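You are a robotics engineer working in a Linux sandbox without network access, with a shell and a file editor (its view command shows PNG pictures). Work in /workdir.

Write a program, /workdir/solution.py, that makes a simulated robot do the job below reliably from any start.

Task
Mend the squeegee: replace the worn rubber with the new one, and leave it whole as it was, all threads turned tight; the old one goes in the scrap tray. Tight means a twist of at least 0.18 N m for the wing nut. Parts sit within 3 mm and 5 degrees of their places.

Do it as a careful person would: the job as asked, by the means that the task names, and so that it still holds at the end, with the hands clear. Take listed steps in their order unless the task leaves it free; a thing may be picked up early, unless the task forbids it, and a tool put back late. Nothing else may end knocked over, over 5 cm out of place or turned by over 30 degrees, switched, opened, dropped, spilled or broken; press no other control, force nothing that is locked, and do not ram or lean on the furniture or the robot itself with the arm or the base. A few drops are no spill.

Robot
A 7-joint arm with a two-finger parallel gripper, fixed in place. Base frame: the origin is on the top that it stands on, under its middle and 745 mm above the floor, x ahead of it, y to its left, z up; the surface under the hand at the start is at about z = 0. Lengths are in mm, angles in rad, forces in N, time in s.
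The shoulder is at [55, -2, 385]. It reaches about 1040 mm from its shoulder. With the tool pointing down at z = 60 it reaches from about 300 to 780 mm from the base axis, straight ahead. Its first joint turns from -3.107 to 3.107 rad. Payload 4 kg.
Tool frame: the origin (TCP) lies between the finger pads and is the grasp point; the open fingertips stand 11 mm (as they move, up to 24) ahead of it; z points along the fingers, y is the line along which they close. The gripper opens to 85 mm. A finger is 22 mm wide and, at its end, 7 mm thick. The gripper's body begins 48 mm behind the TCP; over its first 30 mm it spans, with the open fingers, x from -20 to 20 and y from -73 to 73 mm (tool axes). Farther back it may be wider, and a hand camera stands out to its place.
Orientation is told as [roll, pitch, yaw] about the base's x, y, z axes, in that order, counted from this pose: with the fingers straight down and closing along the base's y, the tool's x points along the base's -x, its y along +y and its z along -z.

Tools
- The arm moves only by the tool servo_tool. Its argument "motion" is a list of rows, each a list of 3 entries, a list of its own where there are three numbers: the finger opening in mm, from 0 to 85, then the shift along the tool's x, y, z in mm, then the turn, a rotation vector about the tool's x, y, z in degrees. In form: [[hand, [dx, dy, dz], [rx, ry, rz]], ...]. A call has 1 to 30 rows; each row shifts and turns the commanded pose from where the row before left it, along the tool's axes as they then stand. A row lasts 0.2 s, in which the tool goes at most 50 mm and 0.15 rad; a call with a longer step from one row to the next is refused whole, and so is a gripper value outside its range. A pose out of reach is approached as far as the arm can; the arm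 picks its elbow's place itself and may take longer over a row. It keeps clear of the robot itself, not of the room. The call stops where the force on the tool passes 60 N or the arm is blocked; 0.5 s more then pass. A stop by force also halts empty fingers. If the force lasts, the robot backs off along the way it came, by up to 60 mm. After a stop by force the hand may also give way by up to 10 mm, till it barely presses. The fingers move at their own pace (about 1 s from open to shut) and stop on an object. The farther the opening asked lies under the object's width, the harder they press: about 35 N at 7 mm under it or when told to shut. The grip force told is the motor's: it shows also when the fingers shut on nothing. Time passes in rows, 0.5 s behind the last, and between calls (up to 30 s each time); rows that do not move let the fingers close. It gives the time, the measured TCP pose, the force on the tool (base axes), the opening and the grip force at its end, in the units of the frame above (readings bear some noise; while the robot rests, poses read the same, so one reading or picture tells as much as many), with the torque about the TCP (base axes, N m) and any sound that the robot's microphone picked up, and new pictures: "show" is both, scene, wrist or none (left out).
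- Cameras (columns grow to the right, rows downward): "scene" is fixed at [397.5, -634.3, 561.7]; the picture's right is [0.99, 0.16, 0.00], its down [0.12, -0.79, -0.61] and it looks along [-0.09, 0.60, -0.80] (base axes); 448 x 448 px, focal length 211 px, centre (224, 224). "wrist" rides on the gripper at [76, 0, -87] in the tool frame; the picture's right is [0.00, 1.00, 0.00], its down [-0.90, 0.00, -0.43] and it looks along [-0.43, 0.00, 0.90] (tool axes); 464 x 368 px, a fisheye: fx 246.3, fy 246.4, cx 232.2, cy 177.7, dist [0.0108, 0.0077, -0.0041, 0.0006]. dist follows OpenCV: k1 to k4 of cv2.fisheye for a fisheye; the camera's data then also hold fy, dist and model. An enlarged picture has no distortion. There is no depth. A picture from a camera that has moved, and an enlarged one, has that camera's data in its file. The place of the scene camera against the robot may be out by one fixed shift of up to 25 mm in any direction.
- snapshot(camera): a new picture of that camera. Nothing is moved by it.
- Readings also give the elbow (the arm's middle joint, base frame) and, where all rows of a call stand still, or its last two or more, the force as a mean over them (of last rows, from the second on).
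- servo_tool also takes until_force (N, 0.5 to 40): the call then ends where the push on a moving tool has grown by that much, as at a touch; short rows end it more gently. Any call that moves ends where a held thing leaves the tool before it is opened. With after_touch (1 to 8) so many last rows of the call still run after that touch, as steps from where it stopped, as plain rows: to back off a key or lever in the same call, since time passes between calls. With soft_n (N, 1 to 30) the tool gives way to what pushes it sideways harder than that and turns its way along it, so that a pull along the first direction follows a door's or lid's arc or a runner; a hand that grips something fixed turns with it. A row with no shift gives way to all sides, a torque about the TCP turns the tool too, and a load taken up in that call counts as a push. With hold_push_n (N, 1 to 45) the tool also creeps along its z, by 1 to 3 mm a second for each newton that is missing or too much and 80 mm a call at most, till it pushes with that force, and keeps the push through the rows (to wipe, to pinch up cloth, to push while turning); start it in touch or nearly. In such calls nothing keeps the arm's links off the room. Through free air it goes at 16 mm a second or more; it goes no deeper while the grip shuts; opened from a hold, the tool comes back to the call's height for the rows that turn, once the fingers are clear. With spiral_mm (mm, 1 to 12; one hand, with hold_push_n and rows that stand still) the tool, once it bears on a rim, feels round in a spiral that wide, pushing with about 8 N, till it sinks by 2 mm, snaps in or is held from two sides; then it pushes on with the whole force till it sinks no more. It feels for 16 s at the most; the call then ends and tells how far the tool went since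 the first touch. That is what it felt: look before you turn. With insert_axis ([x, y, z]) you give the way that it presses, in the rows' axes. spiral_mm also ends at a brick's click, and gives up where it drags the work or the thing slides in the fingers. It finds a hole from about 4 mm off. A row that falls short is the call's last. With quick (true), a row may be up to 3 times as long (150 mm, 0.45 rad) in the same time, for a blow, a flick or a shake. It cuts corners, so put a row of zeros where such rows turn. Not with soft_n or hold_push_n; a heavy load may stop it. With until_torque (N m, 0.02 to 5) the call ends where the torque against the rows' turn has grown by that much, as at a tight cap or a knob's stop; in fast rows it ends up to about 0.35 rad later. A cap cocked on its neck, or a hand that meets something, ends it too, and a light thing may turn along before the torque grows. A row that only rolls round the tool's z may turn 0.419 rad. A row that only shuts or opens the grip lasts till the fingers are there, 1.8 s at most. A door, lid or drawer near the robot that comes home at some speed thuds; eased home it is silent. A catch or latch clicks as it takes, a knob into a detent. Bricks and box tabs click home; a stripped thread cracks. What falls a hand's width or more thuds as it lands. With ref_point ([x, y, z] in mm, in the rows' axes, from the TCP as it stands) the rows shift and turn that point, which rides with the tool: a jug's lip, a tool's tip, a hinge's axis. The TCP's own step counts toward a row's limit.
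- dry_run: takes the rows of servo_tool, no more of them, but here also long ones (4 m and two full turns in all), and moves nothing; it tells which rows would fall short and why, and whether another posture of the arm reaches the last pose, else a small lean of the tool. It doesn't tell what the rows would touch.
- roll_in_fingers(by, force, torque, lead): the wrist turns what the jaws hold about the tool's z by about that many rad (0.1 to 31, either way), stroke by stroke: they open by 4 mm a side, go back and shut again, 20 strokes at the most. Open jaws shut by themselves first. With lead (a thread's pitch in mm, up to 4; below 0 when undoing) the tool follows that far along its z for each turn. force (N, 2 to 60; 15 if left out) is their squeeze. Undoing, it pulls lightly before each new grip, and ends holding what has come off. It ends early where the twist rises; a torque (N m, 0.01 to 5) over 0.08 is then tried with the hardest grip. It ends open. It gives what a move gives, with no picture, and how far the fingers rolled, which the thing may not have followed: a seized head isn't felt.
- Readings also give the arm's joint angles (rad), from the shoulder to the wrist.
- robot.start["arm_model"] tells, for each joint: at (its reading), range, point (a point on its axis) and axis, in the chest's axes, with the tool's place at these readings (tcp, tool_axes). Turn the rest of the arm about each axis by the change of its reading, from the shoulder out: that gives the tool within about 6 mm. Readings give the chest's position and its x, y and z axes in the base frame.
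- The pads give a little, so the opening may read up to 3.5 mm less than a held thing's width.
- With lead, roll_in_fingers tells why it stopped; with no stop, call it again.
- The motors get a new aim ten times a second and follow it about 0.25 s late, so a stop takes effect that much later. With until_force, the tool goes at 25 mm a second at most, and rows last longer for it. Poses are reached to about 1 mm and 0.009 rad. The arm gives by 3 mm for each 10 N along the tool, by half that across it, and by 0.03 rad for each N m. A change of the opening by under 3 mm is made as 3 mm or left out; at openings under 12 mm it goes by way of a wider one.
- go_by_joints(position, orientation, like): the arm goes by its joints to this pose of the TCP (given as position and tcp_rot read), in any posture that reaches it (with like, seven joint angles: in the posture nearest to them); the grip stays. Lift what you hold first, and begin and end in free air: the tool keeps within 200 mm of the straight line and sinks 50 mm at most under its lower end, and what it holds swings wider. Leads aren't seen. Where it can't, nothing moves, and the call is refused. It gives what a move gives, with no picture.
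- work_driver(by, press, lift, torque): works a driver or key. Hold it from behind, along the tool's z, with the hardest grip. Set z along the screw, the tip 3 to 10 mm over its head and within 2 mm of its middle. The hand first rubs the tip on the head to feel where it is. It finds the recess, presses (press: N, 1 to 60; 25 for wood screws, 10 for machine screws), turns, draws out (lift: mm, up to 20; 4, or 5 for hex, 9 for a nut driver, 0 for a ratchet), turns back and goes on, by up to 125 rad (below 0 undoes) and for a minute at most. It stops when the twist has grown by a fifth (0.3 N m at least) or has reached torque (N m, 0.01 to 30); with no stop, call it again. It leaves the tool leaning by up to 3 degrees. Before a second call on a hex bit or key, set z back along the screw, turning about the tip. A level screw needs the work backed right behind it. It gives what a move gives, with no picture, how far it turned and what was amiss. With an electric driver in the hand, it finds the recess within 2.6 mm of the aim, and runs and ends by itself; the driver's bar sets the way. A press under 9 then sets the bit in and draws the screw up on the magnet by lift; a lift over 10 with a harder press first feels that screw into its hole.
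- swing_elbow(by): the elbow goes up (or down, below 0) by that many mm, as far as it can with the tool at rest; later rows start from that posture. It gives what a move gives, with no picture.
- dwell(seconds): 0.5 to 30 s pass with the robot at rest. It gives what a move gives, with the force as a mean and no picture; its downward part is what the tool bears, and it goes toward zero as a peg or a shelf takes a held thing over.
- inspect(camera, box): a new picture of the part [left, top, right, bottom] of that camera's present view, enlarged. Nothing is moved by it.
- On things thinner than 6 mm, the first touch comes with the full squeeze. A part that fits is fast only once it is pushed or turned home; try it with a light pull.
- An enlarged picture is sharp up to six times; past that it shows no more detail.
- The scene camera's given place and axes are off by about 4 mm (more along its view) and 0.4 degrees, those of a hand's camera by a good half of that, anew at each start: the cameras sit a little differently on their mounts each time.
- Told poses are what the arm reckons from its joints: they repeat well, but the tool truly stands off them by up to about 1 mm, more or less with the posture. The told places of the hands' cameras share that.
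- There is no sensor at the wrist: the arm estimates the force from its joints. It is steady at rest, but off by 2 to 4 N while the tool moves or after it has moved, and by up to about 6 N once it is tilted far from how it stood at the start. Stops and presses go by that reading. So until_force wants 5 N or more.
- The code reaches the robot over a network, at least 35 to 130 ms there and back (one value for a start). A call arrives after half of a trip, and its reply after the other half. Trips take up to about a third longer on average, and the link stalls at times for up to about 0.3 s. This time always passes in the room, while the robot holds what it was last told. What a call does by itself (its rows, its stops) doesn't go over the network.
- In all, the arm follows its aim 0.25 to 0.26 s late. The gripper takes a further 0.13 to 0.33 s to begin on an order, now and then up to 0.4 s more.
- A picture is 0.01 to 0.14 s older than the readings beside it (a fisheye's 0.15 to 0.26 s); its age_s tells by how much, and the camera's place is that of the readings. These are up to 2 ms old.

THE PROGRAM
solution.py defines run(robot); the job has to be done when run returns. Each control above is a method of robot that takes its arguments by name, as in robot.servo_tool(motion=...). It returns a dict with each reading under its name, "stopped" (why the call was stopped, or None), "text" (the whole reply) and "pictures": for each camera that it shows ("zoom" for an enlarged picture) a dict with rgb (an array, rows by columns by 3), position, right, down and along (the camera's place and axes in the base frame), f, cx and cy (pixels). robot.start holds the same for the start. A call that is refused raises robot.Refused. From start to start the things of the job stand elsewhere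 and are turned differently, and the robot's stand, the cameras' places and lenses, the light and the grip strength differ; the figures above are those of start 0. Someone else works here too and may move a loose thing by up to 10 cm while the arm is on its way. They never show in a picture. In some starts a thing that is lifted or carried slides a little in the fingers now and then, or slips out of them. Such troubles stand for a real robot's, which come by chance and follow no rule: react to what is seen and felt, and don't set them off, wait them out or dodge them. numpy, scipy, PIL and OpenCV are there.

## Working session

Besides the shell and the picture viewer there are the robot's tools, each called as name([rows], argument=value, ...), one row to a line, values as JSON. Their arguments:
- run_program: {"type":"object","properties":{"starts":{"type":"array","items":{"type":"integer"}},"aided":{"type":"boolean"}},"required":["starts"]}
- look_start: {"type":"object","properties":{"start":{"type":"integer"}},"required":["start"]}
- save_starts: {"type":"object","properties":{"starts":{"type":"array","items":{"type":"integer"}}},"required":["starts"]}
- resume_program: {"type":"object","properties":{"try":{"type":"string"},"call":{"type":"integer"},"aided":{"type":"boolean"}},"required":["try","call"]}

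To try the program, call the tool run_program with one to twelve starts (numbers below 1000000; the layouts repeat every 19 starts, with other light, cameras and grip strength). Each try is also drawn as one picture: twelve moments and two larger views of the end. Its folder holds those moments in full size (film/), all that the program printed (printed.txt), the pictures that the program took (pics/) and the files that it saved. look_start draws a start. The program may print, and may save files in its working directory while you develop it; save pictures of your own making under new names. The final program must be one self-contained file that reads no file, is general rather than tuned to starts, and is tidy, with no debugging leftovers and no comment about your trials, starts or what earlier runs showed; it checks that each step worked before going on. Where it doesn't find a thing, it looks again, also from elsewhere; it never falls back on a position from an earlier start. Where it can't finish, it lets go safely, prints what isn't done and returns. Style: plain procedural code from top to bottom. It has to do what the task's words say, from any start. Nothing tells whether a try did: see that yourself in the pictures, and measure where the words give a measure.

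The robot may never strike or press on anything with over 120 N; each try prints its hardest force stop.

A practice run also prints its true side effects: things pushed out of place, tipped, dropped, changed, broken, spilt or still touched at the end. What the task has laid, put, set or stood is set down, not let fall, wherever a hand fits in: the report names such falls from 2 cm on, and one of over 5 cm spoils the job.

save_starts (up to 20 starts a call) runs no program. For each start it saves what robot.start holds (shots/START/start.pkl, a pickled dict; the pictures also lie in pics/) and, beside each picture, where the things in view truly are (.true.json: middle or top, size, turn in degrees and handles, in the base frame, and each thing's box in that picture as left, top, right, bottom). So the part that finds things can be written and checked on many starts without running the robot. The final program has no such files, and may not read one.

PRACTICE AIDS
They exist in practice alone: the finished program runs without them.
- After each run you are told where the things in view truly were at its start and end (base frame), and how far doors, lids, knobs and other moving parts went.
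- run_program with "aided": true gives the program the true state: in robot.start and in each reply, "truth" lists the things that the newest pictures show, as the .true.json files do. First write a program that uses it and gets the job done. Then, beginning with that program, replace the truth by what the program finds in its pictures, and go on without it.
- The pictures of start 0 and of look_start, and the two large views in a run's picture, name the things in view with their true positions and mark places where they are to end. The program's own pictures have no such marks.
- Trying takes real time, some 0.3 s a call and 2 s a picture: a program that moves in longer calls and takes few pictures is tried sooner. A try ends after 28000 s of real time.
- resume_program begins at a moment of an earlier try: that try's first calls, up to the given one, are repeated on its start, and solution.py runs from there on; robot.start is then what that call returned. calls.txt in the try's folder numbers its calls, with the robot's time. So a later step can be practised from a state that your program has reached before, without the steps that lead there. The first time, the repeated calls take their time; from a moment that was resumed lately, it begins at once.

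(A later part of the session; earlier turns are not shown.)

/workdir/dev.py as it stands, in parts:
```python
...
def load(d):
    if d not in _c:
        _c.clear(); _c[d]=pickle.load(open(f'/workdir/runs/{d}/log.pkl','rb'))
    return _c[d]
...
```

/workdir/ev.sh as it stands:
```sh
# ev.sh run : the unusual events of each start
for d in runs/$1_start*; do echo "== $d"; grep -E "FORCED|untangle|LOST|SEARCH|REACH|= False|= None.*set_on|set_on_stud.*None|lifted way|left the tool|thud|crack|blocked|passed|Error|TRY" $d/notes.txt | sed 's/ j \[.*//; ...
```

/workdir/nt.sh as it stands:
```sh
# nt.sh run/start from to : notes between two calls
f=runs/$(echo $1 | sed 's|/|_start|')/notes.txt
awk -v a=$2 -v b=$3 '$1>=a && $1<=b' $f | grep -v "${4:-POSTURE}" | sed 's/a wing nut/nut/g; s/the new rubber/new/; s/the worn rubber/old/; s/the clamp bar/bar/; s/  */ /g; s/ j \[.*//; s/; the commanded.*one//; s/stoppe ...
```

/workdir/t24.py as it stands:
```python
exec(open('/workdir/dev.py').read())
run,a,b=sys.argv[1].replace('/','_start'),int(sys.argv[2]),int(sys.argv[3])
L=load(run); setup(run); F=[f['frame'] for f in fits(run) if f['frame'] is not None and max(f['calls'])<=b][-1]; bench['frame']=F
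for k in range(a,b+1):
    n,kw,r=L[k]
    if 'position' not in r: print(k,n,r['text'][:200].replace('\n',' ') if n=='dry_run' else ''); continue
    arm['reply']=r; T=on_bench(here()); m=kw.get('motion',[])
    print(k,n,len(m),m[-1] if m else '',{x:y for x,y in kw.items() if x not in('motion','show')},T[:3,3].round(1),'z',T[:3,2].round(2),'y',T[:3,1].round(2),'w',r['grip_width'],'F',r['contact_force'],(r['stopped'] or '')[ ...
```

run_program(starts=[401,402,403,404,408,410,412,413,416,420,422,423])

```text
start 401: the program ran to its end; ended at 1410 s after 783 calls; force stops 0; side effects: none; picture: runs/016_start401/film.png
truly, at the start (base frame, mm): new rubber middle [200.0, 301.0, 14.0], turned 91.0 degrees; clamp bar middle [360.0, 215.0, 39.0], turned 0.0 degrees; wing nut middle [285.0, 215.0, 54.0], turned 0.0 degrees; wing nut middle [360.0, 215.0, 54.0], turned 0.0 degrees; wing nut middle [435.0, 215.0, 54.0], turned 0.0 degrees; worn rubber middle [360.0, 204.0, 29.0], turned 0.0 degrees; scrap top [680.0, 215.0, 4.0], turned 0.0 degrees; squeegee handle middle [360.0, 250.0, 34.0], turned 0.0 degrees; scrap tray middle [680.0, 215.0, 13.0], turned 0.0 degrees
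truly, at the end (base frame, mm): new rubber middle [359.0, 204.0, 28.0], turned 0.0 degrees; clamp bar middle [359.0, 216.0, 39.0], turned 0.0 degrees; wing nut middle [284.0, 215.0, 54.0], turned 149.0 degrees; wing nut middle [359.0, 215.0, 54.0], turned 134.0 degrees; wing nut middle [434.0, 214.0, 54.0], turned -29.0 degrees; worn rubber middle [680.0, 217.0, 9.0], turned 1.0 degrees; scrap top [681.0, 215.0, 4.0], turned 0.0 degrees; squeegee handle middle [359.0, 250.0, 34.0], turned 0.0 degrees; leaflet middle [481.0, 485.0, 133.0], turned 6.0 degrees; scrap tray middle [681.0, 215.0, 13.0], turned 0.0 degrees; wooden rest middle [40.0, 194.0, 8.0], turned 0.0 degrees
The squeegee is mended.

start 402: the program ran to its end; ended at 1339 s after 663 calls; force stops 0; side effects: none; picture: runs/016_start402/film.png
truly, at the start (base frame, mm): new rubber middle [318.0, -381.0, 5.0], turned -173.0 degrees; clamp bar middle [460.0, -135.0, 39.0], turned 0.0 degrees; wing nut middle [385.0, -135.0, 54.0], turned 0.0 degrees; wing nut middle [460.0, -135.0, 54.0], turned 0.0 degrees; wing nut middle [535.0, -135.0, 54.0], turned 0.0 degrees; worn rubber middle [460.0, -146.0, 29.0], turned 0.0 degrees; scrap top [780.0, -135.0, 4.0], turned 0.0 degrees; leaflet middle [379.0, 186.0, 133.0], turned -3.0 degrees; squeegee handle middle [460.0, -100.0, 34.0], turned 0.0 degrees
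truly, at the end (base frame, mm): new rubber middle [461.0, -146.0, 28.0], turned 0.0 degrees; clamp bar middle [461.0, -134.0, 39.0], turned 0.0 degrees; wing nut middle [386.0, -134.0, 54.0], turned 74.0 degrees; wing nut middle [461.0, -134.0, 54.0], turned 57.0 degrees; wing nut middle [536.0, -135.0, 54.0], turned 75.0 degrees; worn rubber middle [781.0, -132.0, 9.0], turned 1.0 degrees; scrap top [781.0, -135.0, 4.0], turned 0.0 degrees; squeegee handle middle [461.0, -99.0, 34.0], turned 0.0 degrees; wooden rest middle [306.0, -265.0, 8.0], turned -31.0 degrees; leaflet middle [379.0, 186.0, 133.0], turned -3.0 degrees; scrap tray middle [781.0, -135.0, 13.0], turned 0.0 degrees
The squeegee is mended.

start 403: the program ran to its end; ended at 1248 s after 647 calls; force stops 0; side effects: none; picture: runs/016_start403/film.png
truly, at the start (base frame, mm): new rubber middle [215.0, 236.0, 14.0], turned 80.0 degrees; clamp bar middle [460.0, 215.0, 39.0], turned 0.0 degrees; wing nut middle [385.0, 215.0, 54.0], turned 0.0 degrees; wing nut middle [460.0, 215.0, 54.0], turned 0.0 degrees; wing nut middle [535.0, 215.0, 54.0], turned 0.0 degrees; worn rubber middle [460.0, 204.0, 29.0], turned 0.0 degrees; scrap top [780.0, 215.0, 4.0], turned 0.0 degrees; squeegee handle middle [460.0, 250.0, 34.0], turned 0.0 degrees; leaflet middle [451.0, 559.0, 133.0], turned 2.0 degrees
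truly, at the end (base frame, mm): new rubber middle [459.0, 204.0, 28.0], turned 0.0 degrees; clamp bar middle [460.0, 215.0, 39.0], turned -1.0 degrees; wing nut middle [384.0, 215.0, 54.0], turned 129.0 degrees; wing nut middle [459.0, 215.0, 54.0], turned 120.0 degrees; wing nut middle [534.0, 214.0, 54.0], turned 112.0 degrees; worn rubber middle [781.0, 218.0, 9.0], turned 0.0 degrees; scrap top [780.0, 215.0, 4.0], turned 0.0 degrees; squeegee handle middle [459.0, 250.0, 34.0], turned 0.0 degrees; leaflet middle [451.0, 559.0, 133.0], turned 2.0 degrees; scrap tray middle [780.0, 215.0, 13.0], turned 0.0 degrees; wooden rest middle [90.0, 182.0, 8.0], turned -6.0 degrees
The squeegee is mended.

start 404: the program ran to its end; ended at 1248 s after 631 calls; force stops 0; side effects: none; picture: runs/016_start404/film.png
truly, at the start (base frame, mm): new rubber middle [294.0, 277.0, 14.0], turned -81.0 degrees; clamp bar middle [460.0, 215.0, 39.0], turned 0.0 degrees; wing nut middle [385.0, 215.0, 54.0], turned 0.0 degrees; wing nut middle [460.0, 215.0, 54.0], turned 0.0 degrees; wing nut middle [535.0, 215.0, 54.0], turned 0.0 degrees; worn rubber middle [460.0, 204.0, 29.0], turned 0.0 degrees; scrap top [780.0, 215.0, 4.0], turned 0.0 degrees; squeegee handle middle [460.0, 250.0, 34.0], turned 0.0 degrees; wooden rest middle [140.0, 194.0, 8.0], turned 0.0 degrees; leaflet middle [546.0, 528.0, 133.0], turned 5.0 degrees
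truly, at the end (base frame, mm): new rubber middle [460.0, 204.0, 28.0], turned -1.0 degrees; clamp bar middle [460.0, 215.0, 39.0], turned 0.0 degrees; wing nut middle [385.0, 215.0, 54.0], turned 142.0 degrees; wing nut middle [460.0, 215.0, 54.0], turned 126.0 degrees; wing nut middle [535.0, 214.0, 54.0], turned 114.0 degrees; worn rubber middle [780.0, 219.0, 9.0], turned 0.0 degrees; scrap top [780.0, 215.0, 4.0], turned 0.0 degrees; squeegee handle middle [460.0, 250.0, 34.0], turned 0.0 degrees; leaflet middle [546.0, 528.0, 133.0], turned 5.0 degrees; scrap tray middle [780.0, 215.0, 13.0], turned 0.0 degrees; wooden rest middle [140.0, 194.0, 8.0], turned 0.0 degrees
The squeegee is mended.

start 408: the program ran to its end; ended at 1298 s after 686 calls; force stops 0; side effects: none; picture: runs/016_start408/film.png
truly, at the start (base frame, mm): new rubber middle [187.0, -309.0, 21.0], turned -10.0 degrees; clamp bar middle [410.0, -185.0, 39.0], turned 0.0 degrees; wing nut middle [335.0, -185.0, 54.0], turned 0.0 degrees; wing nut middle [410.0, -185.0, 54.0], turned 0.0 degrees; wing nut middle [485.0, -185.0, 54.0], turned 0.0 degrees; worn rubber middle [410.0, -196.0, 29.0], turned 0.0 degrees; scrap top [730.0, -185.0, 4.0], turned 0.0 degrees; squeegee handle middle [410.0, -150.0, 34.0], turned 0.0 degrees; leaflet middle [447.0, 101.0, 133.0], turned 4.0 degrees; scrap tray middle [730.0, -185.0, 13.0], turned 0.0 degrees
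truly, at the end (base frame, mm): new rubber middle [408.0, -196.0, 28.0], turned 0.0 degrees; clamp bar middle [409.0, -185.0, 39.0], turned 0.0 degrees; wing nut middle [334.0, -185.0, 54.0], turned 59.0 degrees; wing nut middle [409.0, -185.0, 54.0], turned 72.0 degrees; wing nut middle [484.0, -185.0, 54.0], turned 70.0 degrees; worn rubber middle [731.0, -184.0, 9.0], turned 0.0 degrees; scrap top [731.0, -185.0, 4.0], turned 0.0 degrees; squeegee handle middle [410.0, -150.0, 34.0], turned 0.0 degrees; leaflet middle [447.0, 101.0, 133.0], turned 4.0 degrees; wooden rest middle [187.0, -308.0, 8.0], turned -10.0 degrees; scrap tray middle [731.0, -185.0, 13.0], turned 0.0 degrees
The squeegee is mended.

start 410: the program ran to its end; ended at 1242 s after 663 calls; force stops 0; side effects: none; picture: runs/016_start410/film.png
truly, at the start (base frame, mm): new rubber middle [386.0, 207.0, 5.0], turned 76.0 degrees; clamp bar middle [285.0, 360.0, 39.0], turned 90.0 degrees; wing nut middle [285.0, 285.0, 54.0], turned 90.0 degrees; wing nut middle [285.0, 360.0, 54.0], turned 90.0 degrees; wing nut middle [285.0, 435.0, 54.0], turned 90.0 degrees; worn rubber middle [296.0, 360.0, 29.0], turned 90.0 degrees; scrap top [285.0, 680.0, 4.0], turned 90.0 degrees; squeegee handle middle [249.0, 360.0, 34.0], turned 90.0 degrees; leaflet middle [-7.0, 455.0, 133.0], turned 70.0 degrees; scrap tray middle [285.0, 680.0, 13.0], turned 90.0 degrees
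truly, at the end (base frame, mm): new rubber middle [296.0, 360.0, 28.0], turned 90.0 degrees; clamp bar middle [284.0, 361.0, 39.0], turned 90.0 degrees; wing nut middle [284.0, 285.0, 54.0], turned 150.0 degrees; wing nut middle [285.0, 360.0, 54.0], turned 158.0 degrees; wing nut middle [285.0, 435.0, 54.0], turned 153.0 degrees; worn rubber middle [284.0, 681.0, 9.0], turned 90.0 degrees; scrap top [285.0, 681.0, 4.0], turned 90.0 degrees; squeegee handle middle [249.0, 360.0, 34.0], turned 90.0 degrees; leaflet middle [-7.0, 455.0, 133.0], turned 70.0 degrees; wooden rest middle [314.0, 52.0, 8.0], turned 98.0 degrees; scrap tray middle [285.0, 681.0, 13.0], turned 90.0 degrees
The squeegee is mended.

start 412: the program ran to its end; ended at 1255 s after 641 calls; force stops 0; side effects: none; picture: runs/016_start412/film.png
truly, at the start (base frame, mm): new rubber middle [142.0, -297.0, 21.0], turned 2.0 degrees; clamp bar middle [460.0, -235.0, 39.0], turned 0.0 degrees; wing nut middle [385.0, -235.0, 54.0], turned 0.0 degrees; wing nut middle [460.0, -235.0, 54.0], turned 0.0 degrees; wing nut middle [535.0, -235.0, 54.0], turned 0.0 degrees; worn rubber middle [460.0, -246.0, 29.0], turned 0.0 degrees; scrap top [780.0, -235.0, 4.0], turned 0.0 degrees; squeegee handle middle [460.0, -200.0, 34.0], turned 0.0 degrees; wooden rest middle [142.0, -297.0, 8.0], turned 2.0 degrees
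truly, at the end (base frame, mm): new rubber middle [459.0, -245.0, 28.0], turned 0.0 degrees; clamp bar middle [460.0, -234.0, 39.0], turned 0.0 degrees; wing nut middle [384.0, -234.0, 54.0], turned 51.0 degrees; wing nut middle [459.0, -235.0, 54.0], turned 64.0 degrees; wing nut middle [534.0, -235.0, 54.0], turned 62.0 degrees; worn rubber middle [781.0, -233.0, 9.0], turned 0.0 degrees; scrap top [780.0, -235.0, 4.0], turned 0.0 degrees; squeegee handle middle [459.0, -199.0, 34.0], turned 0.0 degrees; leaflet middle [593.0, 81.0, 133.0], turned 0.0 degrees; scrap tray middle [780.0, -235.0, 13.0], turned 0.0 degrees; wooden rest middle [142.0, -297.0, 8.0], turned 1.0 degrees
The squeegee is mended.

start 413: the program ran to its end; ended at 1263 s after 669 calls; force stops 0; side effects: none; picture: runs/016_start413/film.png
truly, at the start (base frame, mm): new rubber middle [188.0, -353.0, 5.0], turned 2.0 degrees; clamp bar middle [410.0, -235.0, 39.0], turned 0.0 degrees; wing nut middle [335.0, -235.0, 54.0], turned 0.0 degrees; wing nut middle [410.0, -235.0, 54.0], turned 0.0 degrees; wing nut middle [485.0, -235.0, 54.0], turned 0.0 degrees; worn rubber middle [410.0, -246.0, 29.0], turned 0.0 degrees; scrap top [730.0, -235.0, 4.0], turned 0.0 degrees; squeegee handle middle [410.0, -200.0, 34.0], turned 0.0 degrees
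truly, at the end (base frame, mm): new rubber middle [410.0, -246.0, 28.0], turned 0.0 degrees; clamp bar middle [411.0, -235.0, 39.0], turned 0.0 degrees; wing nut middle [335.0, -235.0, 54.0], turned 65.0 degrees; wing nut middle [410.0, -235.0, 54.0], turned 64.0 degrees; wing nut middle [485.0, -236.0, 54.0], turned 67.0 degrees; worn rubber middle [730.0, -233.0, 9.0], turned 0.0 degrees; scrap top [730.0, -235.0, 4.0], turned 0.0 degrees; squeegee handle middle [410.0, -200.0, 34.0], turned 0.0 degrees; leaflet middle [448.0, 94.0, 133.0], turned -7.0 degrees; wooden rest middle [90.0, -256.0, 8.0], turned 0.0 degrees; scrap tray middle [730.0, -235.0, 13.0], turned 0.0 degrees
The squeegee is mended.

start 416: the program ran to its end; ended at 1646 s after 823 calls; force stops 0; side effects: none; picture: runs/016_start416/film.png
truly, at the start (base frame, mm): new rubber middle [146.0, -267.0, 5.0], turned -20.0 degrees; clamp bar middle [460.0, -185.0, 39.0], turned 0.0 degrees; wing nut middle [385.0, -185.0, 54.0], turned 0.0 degrees; wing nut middle [460.0, -185.0, 54.0], turned 0.0 degrees; wing nut middle [535.0, -185.0, 54.0], turned 0.0 degrees; worn rubber middle [460.0, -196.0, 29.0], turned 0.0 degrees; scrap top [780.0, -185.0, 4.0], turned 0.0 degrees; squeegee handle middle [460.0, -150.0, 34.0], turned 0.0 degrees; leaflet middle [426.0, 92.0, 133.0], turned -15.0 degrees; wooden rest middle [157.0, -192.0, 8.0], turned -9.0 degrees; scrap tray middle [780.0, -185.0, 13.0], turned 0.0 degrees
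truly, at the end (base frame, mm): new rubber middle [459.0, -196.0, 28.0], turned -1.0 degrees; clamp bar middle [460.0, -185.0, 39.0], turned 0.0 degrees; wing nut middle [385.0, -185.0, 54.0], turned -120.0 degrees; wing nut middle [460.0, -185.0, 54.0], turned 64.0 degrees; wing nut middle [535.0, -186.0, 54.0], turned 69.0 degrees; worn rubber middle [783.0, -182.0, 9.0], turned 0.0 degrees; scrap top [780.0, -185.0, 4.0], turned 0.0 degrees; squeegee handle middle [460.0, -150.0, 34.0], turned 0.0 degrees; leaflet middle [426.0, 92.0, 133.0], turned -15.0 degrees; wooden rest middle [157.0, -192.0, 8.0], turned -9.0 degrees; scrap tray middle [780.0, -185.0, 13.0], turned 0.0 degrees
The squeegee is mended.

start 420: the program ran to its end; ended at 1236 s after 669 calls; force stops 0; side effects: none; picture: runs/016_start420/film.png
truly, at the start (base frame, mm): new rubber middle [200.0, 301.0, 14.0], turned 91.0 degrees; clamp bar middle [360.0, 215.0, 39.0], turned 0.0 degrees; wing nut middle [285.0, 215.0, 54.0], turned 0.0 degrees; wing nut middle [360.0, 215.0, 54.0], turned 0.0 degrees; wing nut middle [435.0, 215.0, 54.0], turned 0.0 degrees; worn rubber middle [360.0, 204.0, 29.0], turned 0.0 degrees; scrap top [680.0, 215.0, 4.0], turned 0.0 degrees
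truly, at the end (base frame, mm): new rubber middle [361.0, 204.0, 28.0], turned 0.0 degrees; clamp bar middle [360.0, 215.0, 39.0], turned 0.0 degrees; wing nut middle [285.0, 215.0, 54.0], turned 144.0 degrees; wing nut middle [360.0, 215.0, 54.0], turned 133.0 degrees; wing nut middle [435.0, 214.0, 54.0], turned 122.0 degrees; worn rubber middle [683.0, 218.0, 9.0], turned 0.0 degrees; scrap top [680.0, 215.0, 4.0], turned 0.0 degrees; squeegee handle middle [360.0, 250.0, 34.0], turned 0.0 degrees; leaflet middle [481.0, 485.0, 133.0], turned 6.0 degrees; scrap tray middle [680.0, 215.0, 13.0], turned 0.0 degrees; wooden rest middle [40.0, 194.0, 8.0], turned 0.0 degrees
The squeegee is mended.

start 422: the program ran to its end; ended at 1279 s after 662 calls; force stops 0; side effects: none; picture: runs/016_start422/film.png
truly, at the start (base frame, mm): new rubber middle [215.0, 236.0, 14.0], turned 80.0 degrees; clamp bar middle [460.0, 215.0, 39.0], turned 0.0 degrees; wing nut middle [385.0, 215.0, 54.0], turned 0.0 degrees; wing nut middle [460.0, 215.0, 54.0], turned 0.0 degrees; wing nut middle [535.0, 215.0, 54.0], turned 0.0 degrees; worn rubber middle [460.0, 204.0, 29.0], turned 0.0 degrees; scrap top [780.0, 215.0, 4.0], turned 0.0 degrees; squeegee handle middle [460.0, 250.0, 34.0], turned 0.0 degrees
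truly, at the end (base frame, mm): new rubber middle [461.0, 204.0, 28.0], turned 0.0 degrees; clamp bar middle [461.0, 215.0, 39.0], turned 0.0 degrees; wing nut middle [385.0, 215.0, 54.0], turned 131.0 degrees; wing nut middle [460.0, 215.0, 54.0], turned 126.0 degrees; wing nut middle [535.0, 215.0, 54.0], turned 122.0 degrees; worn rubber middle [781.0, 217.0, 9.0], turned 0.0 degrees; scrap top [780.0, 215.0, 4.0], turned 0.0 degrees; squeegee handle middle [460.0, 251.0, 34.0], turned 0.0 degrees; leaflet middle [451.0, 559.0, 133.0], turned 2.0 degrees; scrap tray middle [780.0, 215.0, 13.0], turned 0.0 degrees; wooden rest middle [90.0, 182.0, 8.0], turned -6.0 degrees
The squeegee is mended.

start 423: the program ran to its end; ended at 1253 s after 643 calls; force stops 0; side effects: none; picture: runs/016_start423/film.png
truly, at the start (base frame, mm): new rubber middle [294.0, 277.0, 14.0], turned -81.0 degrees; clamp bar middle [460.0, 215.0, 39.0], turned 0.0 degrees; wing nut middle [385.0, 215.0, 54.0], turned 0.0 degrees; wing nut middle [460.0, 215.0, 54.0], turned 0.0 degrees; wing nut middle [535.0, 215.0, 54.0], turned 0.0 degrees; worn rubber middle [460.0, 204.0, 29.0], turned 0.0 degrees; scrap top [780.0, 215.0, 4.0], turned 0.0 degrees; squeegee handle middle [460.0, 250.0, 34.0], turned 0.0 degrees; leaflet middle [546.0, 528.0, 133.0], turned 5.0 degrees
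truly, at the end (base frame, mm): new rubber middle [461.0, 204.0, 28.0], turned 0.0 degrees; clamp bar middle [461.0, 215.0, 39.0], turned 0.0 degrees; wing nut middle [385.0, 215.0, 54.0], turned 125.0 degrees; wing nut middle [460.0, 215.0, 54.0], turned 121.0 degrees; wing nut middle [535.0, 215.0, 54.0], turned 121.0 degrees; worn rubber middle [782.0, 218.0, 9.0], turned 0.0 degrees; scrap top [781.0, 215.0, 4.0], turned 0.0 degrees; squeegee handle middle [460.0, 251.0, 34.0], turned 0.0 degrees; leaflet middle [546.0, 528.0, 133.0], turned 5.0 degrees; scrap tray middle [781.0, 215.0, 13.0], turned 0.0 degrees; wooden rest middle [140.0, 194.0, 8.0], turned 0.0 degrees
The squeegee is mended.
```

```bash
cd /workdir; sh ev.sh 016 170 14 | grep -v "comes_tight"; for f in p1 p2 p3; do cp $f.py old/${f}_v16.py; done
```

```text
== runs/016_start401
378 707 take new = False ([-44.96, -10.96, 27.02] lean 0.01 roll 0.12 p [188.7, 255.3, 78.9] w 61.2
378 707 transfer = False
380 712 untangle = True p [361.8, 63.9, 280.0] w 60.8
572 1032 take nut = False ([-0.38, -0.42, 36.0] lean 0.0 roll 1.3 p [461.3, 108.3, 81.0] w 16.0
572 1032 set_on_stud nut = None
578 1036 SEARCH nut <99.9 -105.5 -0.0 y89.5 t0.2>
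== runs/016_start402
== runs/016_start403
377 705 lifted way 15.0 15 <-0.2 -10.7 82.1 y-0.1 t179.7>
== runs/016_start404
== runs/016_start408
510 942 SEARCH nut <99.2 -105.8 0.0 y-150.0 t0.0>
== runs/016_start410
== runs/016_start412
== runs/016_start413
559 1062 SEARCH nut <155.6 -105.0 -0.0 y30.2 t0.0>
== runs/016_start416
501 961 STOP row 3: the held thing left the tool () p [388.0, -188.2, 87.4] w 0.0
501 963 stroke [385.37, -185.49, 81.35] = stopped in row 3: the held thing left the tool; the commanded pose is now the measured one p [388.0, -188.2, 87.4] w 0.0
515 976 screw_down nut = False p [388.5, -189.1, 87.3] w 0.0
== runs/016_start420
== runs/016_start422
377 721 lifted way 15.0 15 <0.5 -10.9 81.1 y0.0 t179.7>
== runs/016_start423
```

View /workdir/runs/016_start416/film.png

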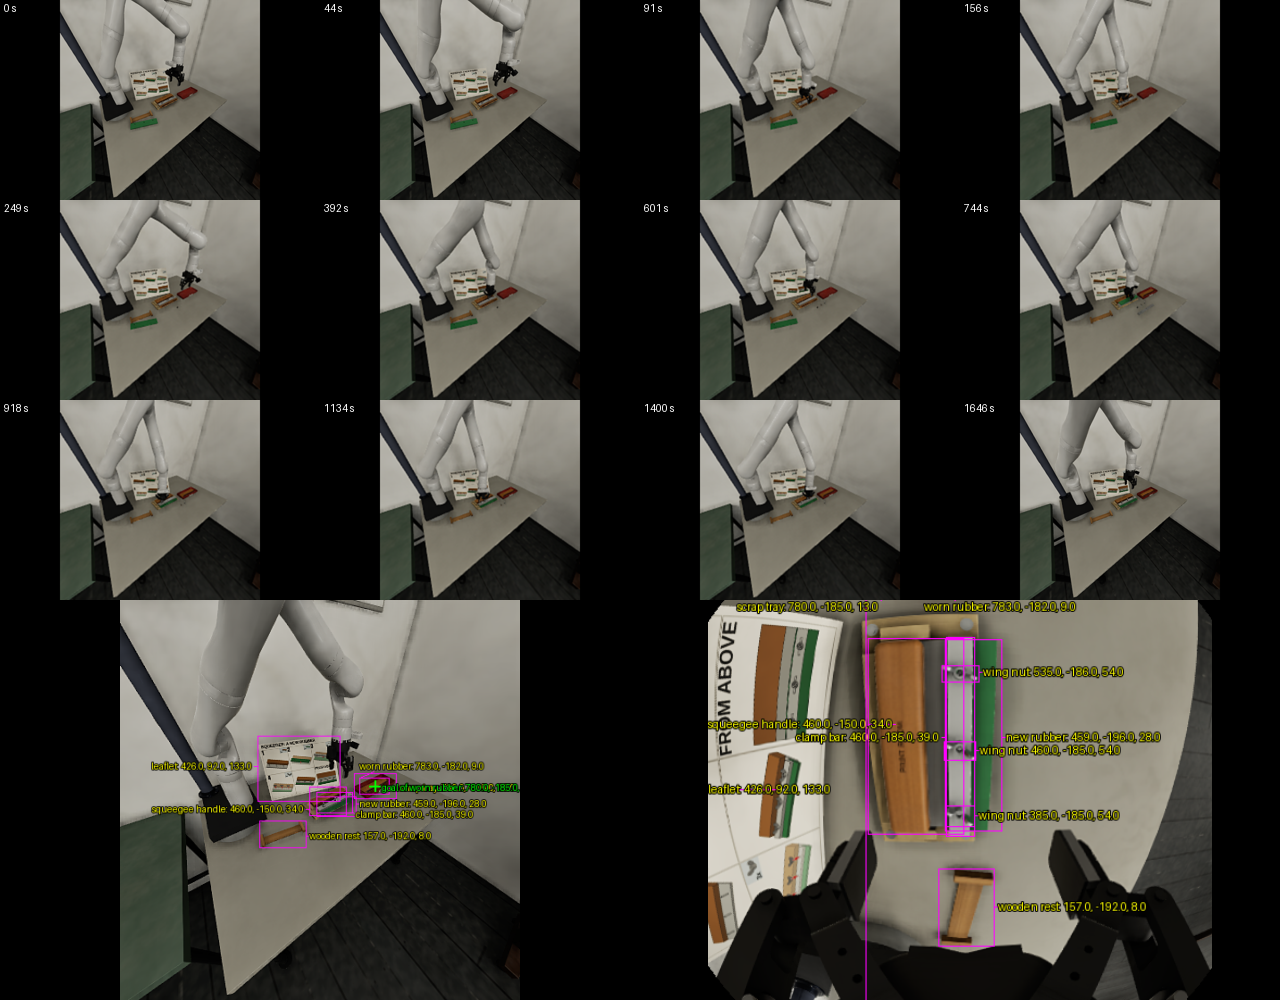

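```bash
cd /workdir && sh nt.sh 016/416 440 600 | cut -c1-170 | head -70; python3 t24.py 016/416 484 503 | cut -c1-230
```

```text
445 822 study nut = (0.83 <45.0 -105.9 0.0 y30.0 t0.0>) 
445 822 park_nut = True
450 830 take nut = True ([-0.22, 0.04, 35.8] lean 0.0 roll 1.11 p [504.8, -291.4, 35.9] F [1.3, 0.1, 0.9] Tz 0.3 w 3.5
454 836 sight_stud nut = (0.75 <-84.5 -15.7 60.3 y-120.1 t0.3> 0.78 <-74.8 0.3 45.0 y0.0 t0.0>) (in hand [0.01, -0.23] )
458 838 STOP row 8: touch () p [384.7, -185.6, 86.3] F [0.5, 0.8, 3.4] Tz 0.33 w 3.5
458 841 lower <-74.4 0.3 87.2 y59.9 t179.7> = -0.9 p [384.7, -185.6, 86.3] F [0.5, 0.8, 3.4] Tz 0.33 w 3.5
458 841 set_on_stud nut = [385.37, -185.49, 87.3]
459 843 stroke [385.37, -185.49, 86.8] = None p [385.7, -184.9, 85.8] F [0.0, 3.0, -0.3] Tz 0.32 w 3.5
462 852 stroke [385.37, -185.49, 86.3] = None p [385.1, -185.0, 86.9] F [-2.1, -1.4, 0.5] Tz 0.19 w 3.5
465 861 stroke [385.37, -185.49, 85.8] = None p [386.6, -184.4, 85.8] F [2.3, 3.8, 1.5] Tz 0.25 w 3.5
468 870 stroke [385.37, -185.49, 85.3] = None p [384.9, -184.9, 85.2] F [0.0, -1.2, 2.0] Tz 0.27 w 3.5
471 876 STOP row 2: the torque grew by the amount asked () p [385.3, -184.9, 84.8] F [0.9, 1.4, 1.0] Tz 0.12 w 3.5
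471 877 stroke [385.37, -185.49, 85.22] = row 2: the torque grew by the amount asked p [385.3, -184.9, 84.8] F [0.9, 1.4, 1.0] Tz 0.12 w 3.5
472 880 stroke [385.37, -185.49, 84.8] = None p [385.6, -184.8, 84.4] F [1.2, 0.7, 0.9] Tz -0.03 w 3.5
475 886 STOP row 5: the torque grew by the amount asked () p [385.1, -185.1, 84.0] F [1.4, 0.2, 0.9] Tz 0.26 w 3.5
475 889 stroke [385.37, -185.49, 84.52] = row 5: the torque grew by the amount asked p [385.1, -185.1, 84.0] F [1.4, 0.2, 0.9] Tz 0.26 w 3.5
476 891 stroke [385.37, -185.49, 84.29] = None p [385.7, -184.9, 83.7] F [0.5, 1.6, 1.9] Tz 0.26 w 3.5
479 900 stroke [385.37, -185.49, 83.79] = None p [385.6, -185.6, 84.1] F [-0.4, -0.2, -0.1] Tz 0.26 w 3.5
482 908 stroke [385.37, -185.49, 83.29] = None p [385.2, -185.2, 83.6] F [0.7, 2.6, 1.8] Tz 0.18 w 3.5
485 918 stroke [385.37, -185.49, 82.79] = None p [385.6, -184.8, 82.2] F [0.0, 4.1, 2.7] Tz 0.28 w 3.5
488 929 stroke [385.37, -185.49, 82.29] = None p [385.5, -185.1, 82.3] F [0.2, 3.5, 1.1] Tz 0.13 w 3.5
491 940 stroke [385.37, -185.49, 81.79] = None p [385.1, -185.0, 81.4] F [1.6, 1.1, 3.0] Tz 0.11 w 3.5
494 946 STOP row 18: the torque grew by the amount asked () p [385.0, -185.0, 81.2] F [1.2, 0.0, 0.1] Tz 0.32 w 3.5
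494 951 stroke [385.37, -185.49, 81.39] = row 18: the torque grew by the amount asked p [385.0, -185.0, 81.2] F [1.2, 0.0, 0.1] Tz 0.32 w 3.5
498 955 comes_tight nut = False p [385.0, -185.0, 81.1] F [0.4, 0.4, 0.4] Tz 0.48 w 3.5
501 961 STOP row 3: the held thing left the tool () p [388.0, -188.2, 87.4] F [-0.2, 0.7, 2.6] Tz 0.1 w 0.0
501 963 stroke [385.37, -185.49, 81.35] = row 3: the held thing left the tool p [388.0, -188.2, 87.4] F [-0.2, 0.7, 2.6] Tz 0.1 w 0.0
515 976 comes_tight nut = False p [388.5, -189.1, 87.3] F [1.0, 0.2, -0.2] Tz 0.31 w 0.0
515 976 screw_down nut = False p [388.5, -189.1, 87.3] F [1.0, 0.2, -0.2] Tz 0.31 w 0.0
529 993 study nut = (0.8 <-74.0 0.8 45.0 y95.7 t0.0>) 
529 993 > park_nut nut
535 998 study nut = (0.81 <-74.3 0.8 45.0 y-84.3 t0.0>) 
538 1003 bare_place 43.75 = <45.0 -105.0 0.0 y0.0 t0.0>
544 1009 study nut = (0.78 <-74.3 0.7 45.0 y-84.3 t0.0>) 
549 1017 take nut = True ([0.39, 0.45, 36.0] lean 0.0 roll -0.95 p [385.8, -185.4, 81.0] F [0.8, 0.2, 1.5] Tz 0.16 w 3.5
550 1019 stroke [385.51, -185.06, 81.4] = None p [385.3, -184.8, 81.5] F [-0.6, 1.7, 0.8] Tz 0.27 w 3.5
553 1029 stroke [385.51, -185.06, 81.9] = None p [385.1, -185.1, 81.7] F [-0.5, -2.1, -0.6] Tz 0.13 w 3.5
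556 1037 stroke [385.51, -185.06, 82.4] = None p [384.9, -184.3, 82.4] F [-0.8, 1.7, 1.3] Tz -0.01 w 3.5
559 1046 stroke [385.51, -185.06, 82.9] = None p [384.9, -185.1, 82.9] F [0.3, 2.7, -1.1] Tz 0.32 w 3.5
562 1054 stroke [385.51, -185.06, 83.4] = None p [385.1, -184.9, 82.9] F [3.6, 1.0, 1.7] Tz 0.29 w 3.5
565 1062 stroke [385.51, -185.06, 83.9] = None p [385.6, -185.5, 83.5] F [-1.5, 2.0, 0.9] Tz 0.01 w 3.5
568 1071 stroke [385.51, -185.06, 84.4] = None p [385.3, -185.6, 84.1] F [0.4, -0.8, 1.2] Tz 0.25 w 3.5
571 1080 stroke [385.51, -185.06, 84.9] = None p [384.6, -185.0, 84.7] F [-0.3, 2.9, 0.6] Tz 0.11 w 3.5
574 1088 stroke [385.51, -185.06, 85.4] = None p [385.5, -185.0, 85.5] F [-0.3, 0.3, 1.6] Tz 0.37 w 3.5
577 1096 stroke [385.51, -185.06, 85.9] = None p [385.0, -184.4, 86.2] F [0.8, 0.7, 0.7] Tz 0.2 w 3.5
580 1105 stroke [385.51, -185.06, 86.4] = None p [385.1, -184.8, 85.7] F [4.2, 2.5, 0.6] Tz 0.17 w 3.5
583 1113 stroke [385.51, -185.06, 86.9] = None p [385.3, -185.3, 87.1] F [0.9, 0.8, 0.5] Tz 0.05 w 3.5
586 1122 stroke [385.51, -185.06, 87.41] = None p [385.0, -184.8, 86.9] F [2.5, -1.0, 0.7] Tz 0.16 w 3.5
589 1131 stroke [385.51, -185.06, 87.9] = None p [386.0, -184.5, 88.0] F [0.9, 0.7, 2.2] Tz 0.13 w 3.5
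592 1139 stroke [385.51, -185.06, 88.4] = None p [385.1, -184.4, 88.5] F [0.8, 2.2, 1.1] Tz 0.37 w 3.5
594 1142 comes_off = True p [399.0, -184.6, 92.7] F [1.2, -0.2, 0.4] Tz 0.32 w 3.5
595 1143 unscrew nut = True
595 1143 > stand_nut nut <45.0 -105.0 0.0 y0.0 t0.0>
599 1150 lower <45.0 -105.0 37.2 y30.0 t180.0> = -0.5 p [504.9, -290.7, 36.7] F [0.4, 2.6, 4.9] Tz 0.32 w 3.5
484 servo_tool 3 [0.0, [0.0, 0.0, 0.0], [0.0, 0.0, 0.0]] {} [-74.9  -0.2  82.8] z [-0.  0. -1.] y [ 0.86 -0.5  -0.  ] w 3.5 F [1.7, 0.8, 1.4]  
485 servo_tool 8 [0.0, [0.0, 0.0, 0.1], [0.0, 0.0, 22.4]] {'until_torque': 0.3} [-74.2   0.9  82.2] z [ 0.01  0.01 -1.  ] y [-0.87  0.5  -0.  ] w 3.5 F [0.0, 4.1, 2.7]  
486 servo_tool 9 [42.0, [0.0, 0.0, 0.0], [0.0, 0.0, -22.5]] {} [-74.4   0.6  82.3] z [ 0.  0. -1.] y [ 0.87 -0.49  0.  ] w 42.0 F [2.3, 0.7, 1.5]  
487 servo_tool 3 [0.0, [0.0, 0.0, 0.0], [0.0, 0.0, 0.0]] {} [-74.9  -0.2  82.9] z [ 0.  0. -1.] y [ 0.87 -0.5   0.  ] w 3.5 F [3.1, 0.4, 1.5]  
488 servo_tool 21 [0.0, [0.0, 0.0, 0.0], [0.0, 0.0, 8.6]] {'until_torque': 0.3} [-74.3   0.6  82.3] z [-0.    0.01 -1.  ] y [-0.86  0.51  0.  ] w 3.5 F [0.2, 3.5, 1.1]  
489 servo_tool 9 [42.0, [0.0, 0.0, 0.0], [0.0, 0.0, -22.5]] {} [-74.7  -0.8  82.4] z [ 0. -0. -1.] y [ 0.87 -0.5   0.  ] w 42.0 F [0.3, 0.2, 1.9]  
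490 servo_tool 3 [0.0, [0.0, 0.0, 0.0], [0.0, 0.0, 0.0]] {} [-74.5   0.1  82.1] z [-0.01  0.01 -1.  ] y [ 0.86 -0.5  -0.01] w 3.5 F [2.1, -1.0, 1.4]  
491 servo_tool 21 [0.0, [0.0, 0.0, 0.0], [0.0, 0.0, 8.5]] {'until_torque': 0.3} [-74.7   0.7  81.4] z [ 0.  0. -1.] y [-0.87  0.5   0.  ] w 3.5 F [1.6, 1.1, 3.0]  
492 servo_tool 9 [42.0, [0.0, 0.0, 0.0], [0.0, 0.0, -22.5]] {} [-74.3  -0.2  81.7] z [-0.  0. -1.] y [ 0.87 -0.5  -0.  ] w 42.0 F [0.3, 2.0, -0.2]  
493 servo_tool 3 [0.0, [0.0, 0.0, 0.0], [0.0, 0.0, 0.0]] {} [-74.5   1.2  81.6] z [-0.  0. -1.] y [ 0.87 -0.5  -0.  ] w 3.5 F [1.4, 2.1, -0.5]  
494 servo_tool 21 [0.0, [0.0, 0.0, 0.0], [0.0, 0.0, 8.6]] {'until_torque': 0.3} [-74.8   0.7  81.2] z [ 0.  0. -1.] y [-1.   -0.09 -0.  ] w 3.5 F [1.2, 0.0, 0.1] stopped in row 18: the torque grew by th 
495 servo_tool 1 [0.0, [0.0, 0.0, 0.0], [0.0, 0.0, 2.3]] {} [-74.8   0.8  81.2] z [-0.  0. -1.] y [-1.   -0.06  0.  ] w 3.5 F [0.4, 0.3, 0.8]  
496 servo_tool 1 [0.0, [0.0, 0.0, 0.0], [0.0, 0.0, 2.3]] {} [-74.8   0.7  81.2] z [-0.  0. -1.] y [-1.   -0.02  0.  ] w 3.5 F [-0.1, 1.1, 0.4]  
497 servo_tool 1 [16.0, [0.0, 0.0, 0.0], [0.0, 0.0, 0.0]] {} [-74.8   0.7  81.2] z [-0.  0. -1.] y [-1.   -0.01  0.  ] w 16.0 F [0.5, 0.6, -0.5]  
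498 servo_tool 1 [0.0, [0.0, 0.0, 0.0], [0.0, 0.0, 0.0]] {} [-74.8   0.7  81.1] z [-0.  0. -1.] y [-1.   -0.01  0.  ] w 3.5 F [0.4, 0.4, 0.4]  
499 servo_tool 9 [42.0, [0.0, 0.0, 0.0], [0.0, 0.0, -22.5]] {} [-74.9   0.5  80.9] z [ 0.  0. -1.] y [1.   0.02 0.  ] w 42.0 F [1.1, 1.8, 0.7]  
500 servo_tool 3 [0.0, [0.0, 0.0, 0.0], [0.0, 0.0, 0.0]] {} [-74.7   0.   82. ] z [-0. -0. -1.] y [ 1.    0.02 -0.  ] w 3.5 F [-0.4, 1.5, 0.8]  
501 servo_tool 25 [0.0, [0.0, 0.0, 0.0], [0.0, 0.0, 8.4]] {'until_torque': 0.3} [-71.8  -2.5  87.4] z [ 0.01 -0.01 -1.  ] y [ 0.96 -0.27  0.01] w 0.0 F [-0.2, 0.7, 2.6] stopped in row 3: the held thing left th 
502 servo_tool 1 [0.0, [0.0, 0.0, 0.0], [0.0, 0.0, 2.3]] {} [-71.6  -2.3  87.4] z [ 0.01 -0.01 -1.  ] y [ 0.95 -0.31  0.01] w 0.0 F [-0.8, 1.1, 1.0]  
503 servo_tool 1 [0.0, [0.0, 0.0, 0.0], [0.0, 0.0, 2.3]] {} [-71.6  -2.2  87.5] z [ 0.01 -0.01 -1.  ] y [ 0.94 -0.34  0.01] w 0.0 F [0.7, 2.0, 1.7]  
```

```bash
cd /workdir && cat > t27.py <<'E'
import pickle,glob,sys,numpy as np
D={}
for f in sorted(glob.glob('runs/01[56]_start*/log.pkl')):
    L=pickle.load(open(f,'rb')); P=[(n,kw,r) for n,kw,r in L if 'wrist_torque' in r and n in('servo_tool','dwell')]
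    d={}
    for (n0,k0,r0),(n1,k1,r1) in zip(P,P[1:]):
        if n1=='dwell': d.setdefault(n0+'>dwell',[]).append(r1['wrist_torque'][2]-r0['wrist_torque'][2])
        elif len(k1['motion'])==1 and k1['motion'][0][1]==[0,0,0] and k1['motion'][0][2]==[0,0,0]: d.setdefault('grip',[]).append(r1['wrist_torque'][2]-r0['wrist_torque'][2])
    dw=[r['wrist_torque'][2] for n,k,r in P if n=='dwell']
    print(f[5:17],{k:(len(v),np.std(v).round(3),np.median(np.abs(v)).round(3)) for k,v in d.items()},'dwell mean %.2f sd %.2f'%(np.mean(dw),np.std(dw)))
print([r['text'] for n,k,r in L if n=='dwell'][5])
E
python3 t27.py | sed 's/np.float64//g'
```

```text
015_start380 {'servo_tool>dwell': (84, (0.017), (0.01)), 'dwell>dwell': (5, (0.008), (0.01)), 'grip': (23, (0.198), (0.02))} dwell mean -0.00 sd 0.07
015_start381 {'servo_tool>dwell': (84, (0.017), (0.01)), 'dwell>dwell': (4, (0.007), (0.005)), 'grip': (25, (0.197), (0.02))} dwell mean -0.01 sd 0.07
015_start382 {'servo_tool>dwell': (102, (0.016), (0.01)), 'dwell>dwell': (5, (0.018), (0.01)), 'grip': (10, (0.034), (0.03))} dwell mean -0.02 sd 0.06
015_start385 {'servo_tool>dwell': (125, (0.045), (0.01)), 'dwell>dwell': (5, (0.006), (0.0)), 'grip': (13, (0.093), (0.02))} dwell mean -0.10 sd 0.08
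015_start386 {'servo_tool>dwell': (90, (0.035), (0.01)), 'dwell>dwell': (3, (0.009), (0.02)), 'grip': (25, (0.173), (0.04))} dwell mean 0.04 sd 0.10
015_start387 {'servo_tool>dwell': (82, (0.037), (0.02)), 'dwell>dwell': (5, (0.009), (0.01)), 'grip': (27, (0.166), (0.04))} dwell mean 0.02 sd 0.08
015_start388 {'servo_tool>dwell': (84, (0.022), (0.01)), 'dwell>dwell': (5, (0.019), (0.01)), 'grip': (23, (0.199), (0.03))} dwell mean -0.12 sd 0.06
015_start390 {'servo_tool>dwell': (84, (0.027), (0.01)), 'dwell>dwell': (4, (0.011), (0.01)), 'grip': (25, (0.166), (0.03))} dwell mean 0.04 sd 0.07
015_start392 {'servo_tool>dwell': (82, (0.035), (0.02)), 'dwell>dwell': (5, (0.007), (0.01)), 'grip': (25, (0.151), (0.03))} dwell mean 0.12 sd 0.09
015_start395 {'servo_tool>dwell': (82, (0.039), (0.01)), 'dwell>dwell': (7, (0.006), (0.0)), 'grip': (29, (0.215), (0.07))} dwell mean 0.11 sd 0.09
015_start396 {'servo_tool>dwell': (85, (0.025), (0.01)), 'dwell>dwell': (5, (0.004), (0.0)), 'grip': (27, (0.129), (0.02))} dwell mean 0.07 sd 0.10
015_start398 {'servo_tool>dwell': (108, (0.053), (0.03)), 'dwell>dwell': (5, (0.012), (0.01)), 'grip': (28, (0.195), (0.04))} dwell mean -0.04 sd 0.10
016_start401 {'servo_tool>dwell': (104, (0.041), (0.015)), 'dwell>dwell': (5, (0.007), (0.01)), 'grip': (35, (0.151), (0.04))} dwell mean 0.02 sd 0.09
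016_start402 {'servo_tool>dwell': (87, (0.031), (0.01)), 'dwell>dwell': (5, (0.004), (0.0)), 'grip': (27, (0.161), (0.02))} dwell mean -0.05 sd 0.07
016_start403 {'servo_tool>dwell': (84, (0.026), (0.01)), 'dwell>dwell': (5, (0.005), (0.0)), 'grip': (23, (0.183), (0.05))} dwell mean -0.06 sd 0.06
016_start404 {'servo_tool>dwell': (84, (0.02), (0.01)), 'dwell>dwell': (5, (0.004), (0.0)), 'grip': (23, (0.163), (0.01))} dwell mean 0.01 sd 0.11
016_start408 {'servo_tool>dwell': (99, (0.017), (0.01)), 'dwell>dwell': (5, (0.007), (0.01)), 'grip': (23, (0.163), (0.02))} dwell mean 0.01 sd 0.07
016_start410 {'servo_tool>dwell': (86, (0.024), (0.01)), 'dwell>dwell': (4, (0.011), (0.01)), 'grip': (27, (0.164), (0.02))} dwell mean 0.06 sd 0.09
016_start412 {'servo_tool>dwell': (86, (0.048), (0.03)), 'dwell>dwell': (5, (0.004), (0.0)), 'grip': (23, (0.172), (0.03))} dwell mean 0.01 sd 0.05
016_start413 {'servo_tool>dwell': (95, (0.022), (0.01)), 'dwell>dwell': (5, (0.004), (0.0)), 'grip': (23, (0.165), (0.01))} dwell mean 0.08 sd 0.06
016_start416 {'servo_tool>dwell': (98, (0.034), (0.01)), 'dwell>dwell': (5, (0.005), (0.01)), 'grip': (37, (0.17), (0.02))} dwell mean 0.14 sd 0.11
016_start420 {'servo_tool>dwell': (84, (0.022), (0.01)), 'dwell>dwell': (5, (0.01), (0.01)), 'grip': (27, (0.138), (0.02))} dwell mean -0.08 sd 0.09
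016_start422 {'servo_tool>dwell': (84, (0.04), (0.015)), 'dwell>dwell': (5, (0.004), (0.0)), 'grip': (27, (0.156), (0.03))} dwell mean 0.01 sd 0.09
016_start423 {'servo_tool>dwell': (86, (0.034), (0.02)), 'dwell>dwell': (5, (0.006), (0.0)), 'grip': (23, (0.19), (0.03))} dwell mean 0.00 sd 0.06
clock: 16.8
position: [464.8, 214.3, 125.3]
tcp_rot: [-0.004, -0.002, 0.295]
contact_force: [-1.9, -2.3, -0.7]
mean force: [-1.99, -2.37, -0.82]
wrist_torque: [0.26, -0.41, 0.11]
grip_width: 85.1
grasp_force: 0.1
joint angles: [0.358, 0.752, -0.194, 1.81, 0.241, 0.602, 2.737]
elbow: [329.9, 95.0, 693.0]
chest position: [0.1, 0.0, 384.8]
chest axes: [[1.0, 0.0, 0.0], [0.0, 1.0, 0.0], [0.0, 0.0, 1.0]]
```

```bash
cd /workdir && cat old/trial_drop.py; cat tr.py; cat t22.py; python3 t22.py 2>&1 | tail -30 | cut -c1-200
```

```text
import random as _random
_rng = _random.Random(_START)
_lift0, _carry0, _rr = lift, carry, run_rows
_drop = {'on': False, 'done': {}}
_LIMIT[0] = 2600
_P = {'a wing nut': 0.22, 'the clamp bar': 0.4, 'the new rubber': 0.4, 'the worn rubber': 0.4}
def _arm_drop():
    t = arm['load']
    _drop['on'] = bool(t) and _drop['done'].get(id(t), 0) < 2 - (t['name'][4] in 'nw') and _rng.random() < _P[t['name']]
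def run_rows(rows, **o):
    if _drop['on'] and arm['load'] and len(rows) > 1:
        _drop['on'] = False; t = arm['load']; _drop['done'][id(t)] = _drop['done'].get(id(t), 0) + 1
        k = _rng.randrange(len(rows) // 2 if _drop['lift'] else 1, len(rows) + 1)
        w = float(t['gripped'] + 8)
        _rr(rows[:k] + [[w, r[1], r[2]] for r in rows[k:k + 2]] + [[w, STILL, STILL]])
        note('FORCED DROP', t, here() @ t['hold'])
        _rr([[0.0, STILL, STILL]])
        return 'dropped'
    return _rr(rows, **o)
def lift(h):
    _arm_drop(); _drop['lift'] = True
    try: return _lift0(h)
    finally: _drop['on'] = False
def carry(T):
    _arm_drop(); _drop['lift'] = False
    try: return _carry0(T)
    finally: _drop['on'] = False
import re,glob,sys
for f in sorted(glob.glob('runs/%s_start*/notes.txt'%sys.argv[1])):
    print('==',f.split('/')[1]); cur=None
    for l in open(f):
        if 'FORCED' in l:
            if cur: print(' '.join(cur))
            cur=[l.split()[0],re.sub(r'.*DROP (a wing|the clamp|the) ','',l.strip()).replace(' rubber','')]
        elif cur:
            if ' study ' in l and 'tray' not in l:
                m=re.search(r'= \((\S+) <(\S+) (\S+) (\S+) y(\S+) t(\S+)>\)(.*)',l); q=float(m[1])
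                e=re.search(r'err \[(.*?)\]',l); err=max(abs(float(x)) for x in e[1].split(',')) if e else -1
                if q>0.5 and (not cur[-1].startswith('[') or not cur[-1].startswith('[%.0f,%.0f'%(float(m[2]),float(m[3])))): cur.append('[%.0f,%.0f,%.0f y%.0f t%.0f%s]'%(*[float(m[i]) for i in (2,3,4,5,6)],' WRONG' if err>3.5 else ''))
            elif 'SEARCH' in l: cur.append('S')
            elif '> rake' in l: cur.append('rake')
            elif ' take ' in l: cur.append('take' if '= True' in l else 'MISS')
            elif 'LOST' in l: cur.append('lost')
            elif 'untangle' in l: cur.append('U')
            elif 'TRY' in l:
                cur.append(l[l.index('TRY')+4:].strip())
                s=' '.join(cur); 
                if len(sys.argv)<3 or 'FAILED' in s or int(cur[-1].split()[-1])>int(sys.argv[2]): print(s[:520])
                else: print(cur[0],cur[-1],end='; ')
                cur=None
    if cur: print(' '.join(cur)[:520],'...')
exec(open('/workdir/dev.py').read())
import glob,re
for f in sorted(glob.glob('runs/0*_start*/notes.txt')):
    lines=open(f).read().split('\n'); run=f.split('/')[1]
    for i,l in enumerate(lines):
        if 'left the tool' in l and not any('FORCED' in x for x in lines[i:i+3]):
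            tk=[x for x in lines[:i] if ' take ' in x][-1:]
            if not tk: continue
            k0=int(tk[0].split()[0]); k=int(l.split()[0]); name=re.search(r'take (a|the) (\w+ \w+)',tk[0])[2]
            L=load(run); Fs=fits(run); F=[x['frame'] for x in Fs if x.get('frame') is not None][-1]
            p0=apply(np.linalg.inv(F),L[k0][2]['position']); p=apply(np.linalg.inv(F),L[k][2]['position'])
            print(run,name,'calls',k-k0,'dt %.0f'%(L[k][2]['clock']-L[k0][2]['clock']),'from',p0.round(),'to',p.round(),re.search(r'row \d+',l)[0],'of',len(L[k][1]['motion']))
009_start4 wing nut calls 17 dt 58 from [74. -1. 85.] to [74. -2. 87.] row 5 of 8
009_start4 wing nut calls 17 dt 58 from [74. -1. 85.] to [74. -2. 87.] row 5 of 8
009_start4 wing nut calls 11 dt 31 from [-77.   0.  85.] to [ -9. -60. 103.] row 5 of 10
009_start4 wing nut calls 1 dt 2 from [  38. -172.   37.] to [  38. -171.   85.] row 7 of 8
011_start11 wing nut calls 59 dt 149 from [ 154. -106.   36.] to [75. -2. 87.] row 1 of 1
011_start2 worn rubber calls 41 dt 66 from [ -1. -11.  47.] to [-168.   41.   41.] row 1 of 1
011_start2 new rubber calls 7 dt 10 from [-169.   42.   34.] to [-46. -11.  80.] row 4 of 29
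011_start8 wing nut calls 1 dt 2 from [ 156. -105.   36.] to [ 156. -105.   75.] row 6 of 8
011_start8 wing nut calls 1 dt 2 from [ 155. -106.   36.] to [ 155. -106.   75.] row 6 of 8
012_start19 worn rubber calls 1 dt 2 from [  2. -12.  47.] to [  1. -12.  81.] row 5 of 5
012_start19 worn rubber calls 1 dt 1 from [  1. -11.  47.] to [  1. -12.  76.] row 5 of 5
012_start19 worn rubber calls 7 dt 13 from [  1. -11.  47.] to [321.   2.  41.] row 18 of 29
012_start19 clamp bar calls 1 dt 2 from [  83. -153.   26.] to [  83. -152.   82.] row 8 of 8
012_start21 wing nut calls 2 dt 3 from [-59.  -2.  81.] to [ 20. -80. 101.] row 7 of 10
012_start22 clamp bar calls 1 dt 2 from [ 106. -179.   25.] to [ 106. -179.   85.] row 8 of 8
012_start27 wing nut calls 20 dt 29 from [ 40. -12.  69.] to [ 38. -45.  52.] row 3 of 11
013_start220 wing nut calls 46 dt 119 from [-75.  -0.  81.] to [ 10. -70. 101.] row 6 of 10
013_start220 wing nut calls 3 dt 3 from [  64. -110.   25.] to [  64. -110.   58.] row 1 of 15
013_start220 clamp bar calls 1 dt 2 from [ 27. -80.  25.] to [ 27. -80.  76.] row 7 of 8
014_start123 wing nut calls 2 dt 2 from [-25. -70.  31.] to [-25. -71.  44.] row 3 of 4
014_start210 wing nut calls 45 dt 130 from [75.  0. 81.] to [86. -0. 93.] row 6 of 7
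014_start220 clamp bar calls 1 dt 2 from [-1.  0. 58.] to [-1.  0. 84.] row 4 of 4
014_start220 worn rubber calls 1 dt 1 from [316.   2.  26.] to [316.   2.  61.] row 5 of 7
014_start220 worn rubber calls 1 dt 2 from [319.   1.  28.] to [318.   1.  74.] row 6 of 7
015_start385 wing nut calls 47 dt 130 from [-74.  -0.  81.] to [-47. -13. 102.] row 2 of 10
015_start386 clamp bar calls 1 dt 2 from [ 1. -1. 59.] to [ 1. -0. 84.] row 4 of 4
015_start398 worn rubber calls 2 dt 3 from [ -2. -11.  48.] to [91. -7. 83.] row 5 of 16
015_start398 clamp bar calls 1 dt 1 from [  94. -175.   26.] to [  94. -175.   60.] row 5 of 8
016_start416 wing nut calls 51 dt 133 from [  45. -106.   36.] to [-72.  -2.  87.] row 3 of 25
016_start416 wing nut calls 51 dt 133 from [  45. -106.   36.] to [-72.  -2.  87.] row 3 of 25
```

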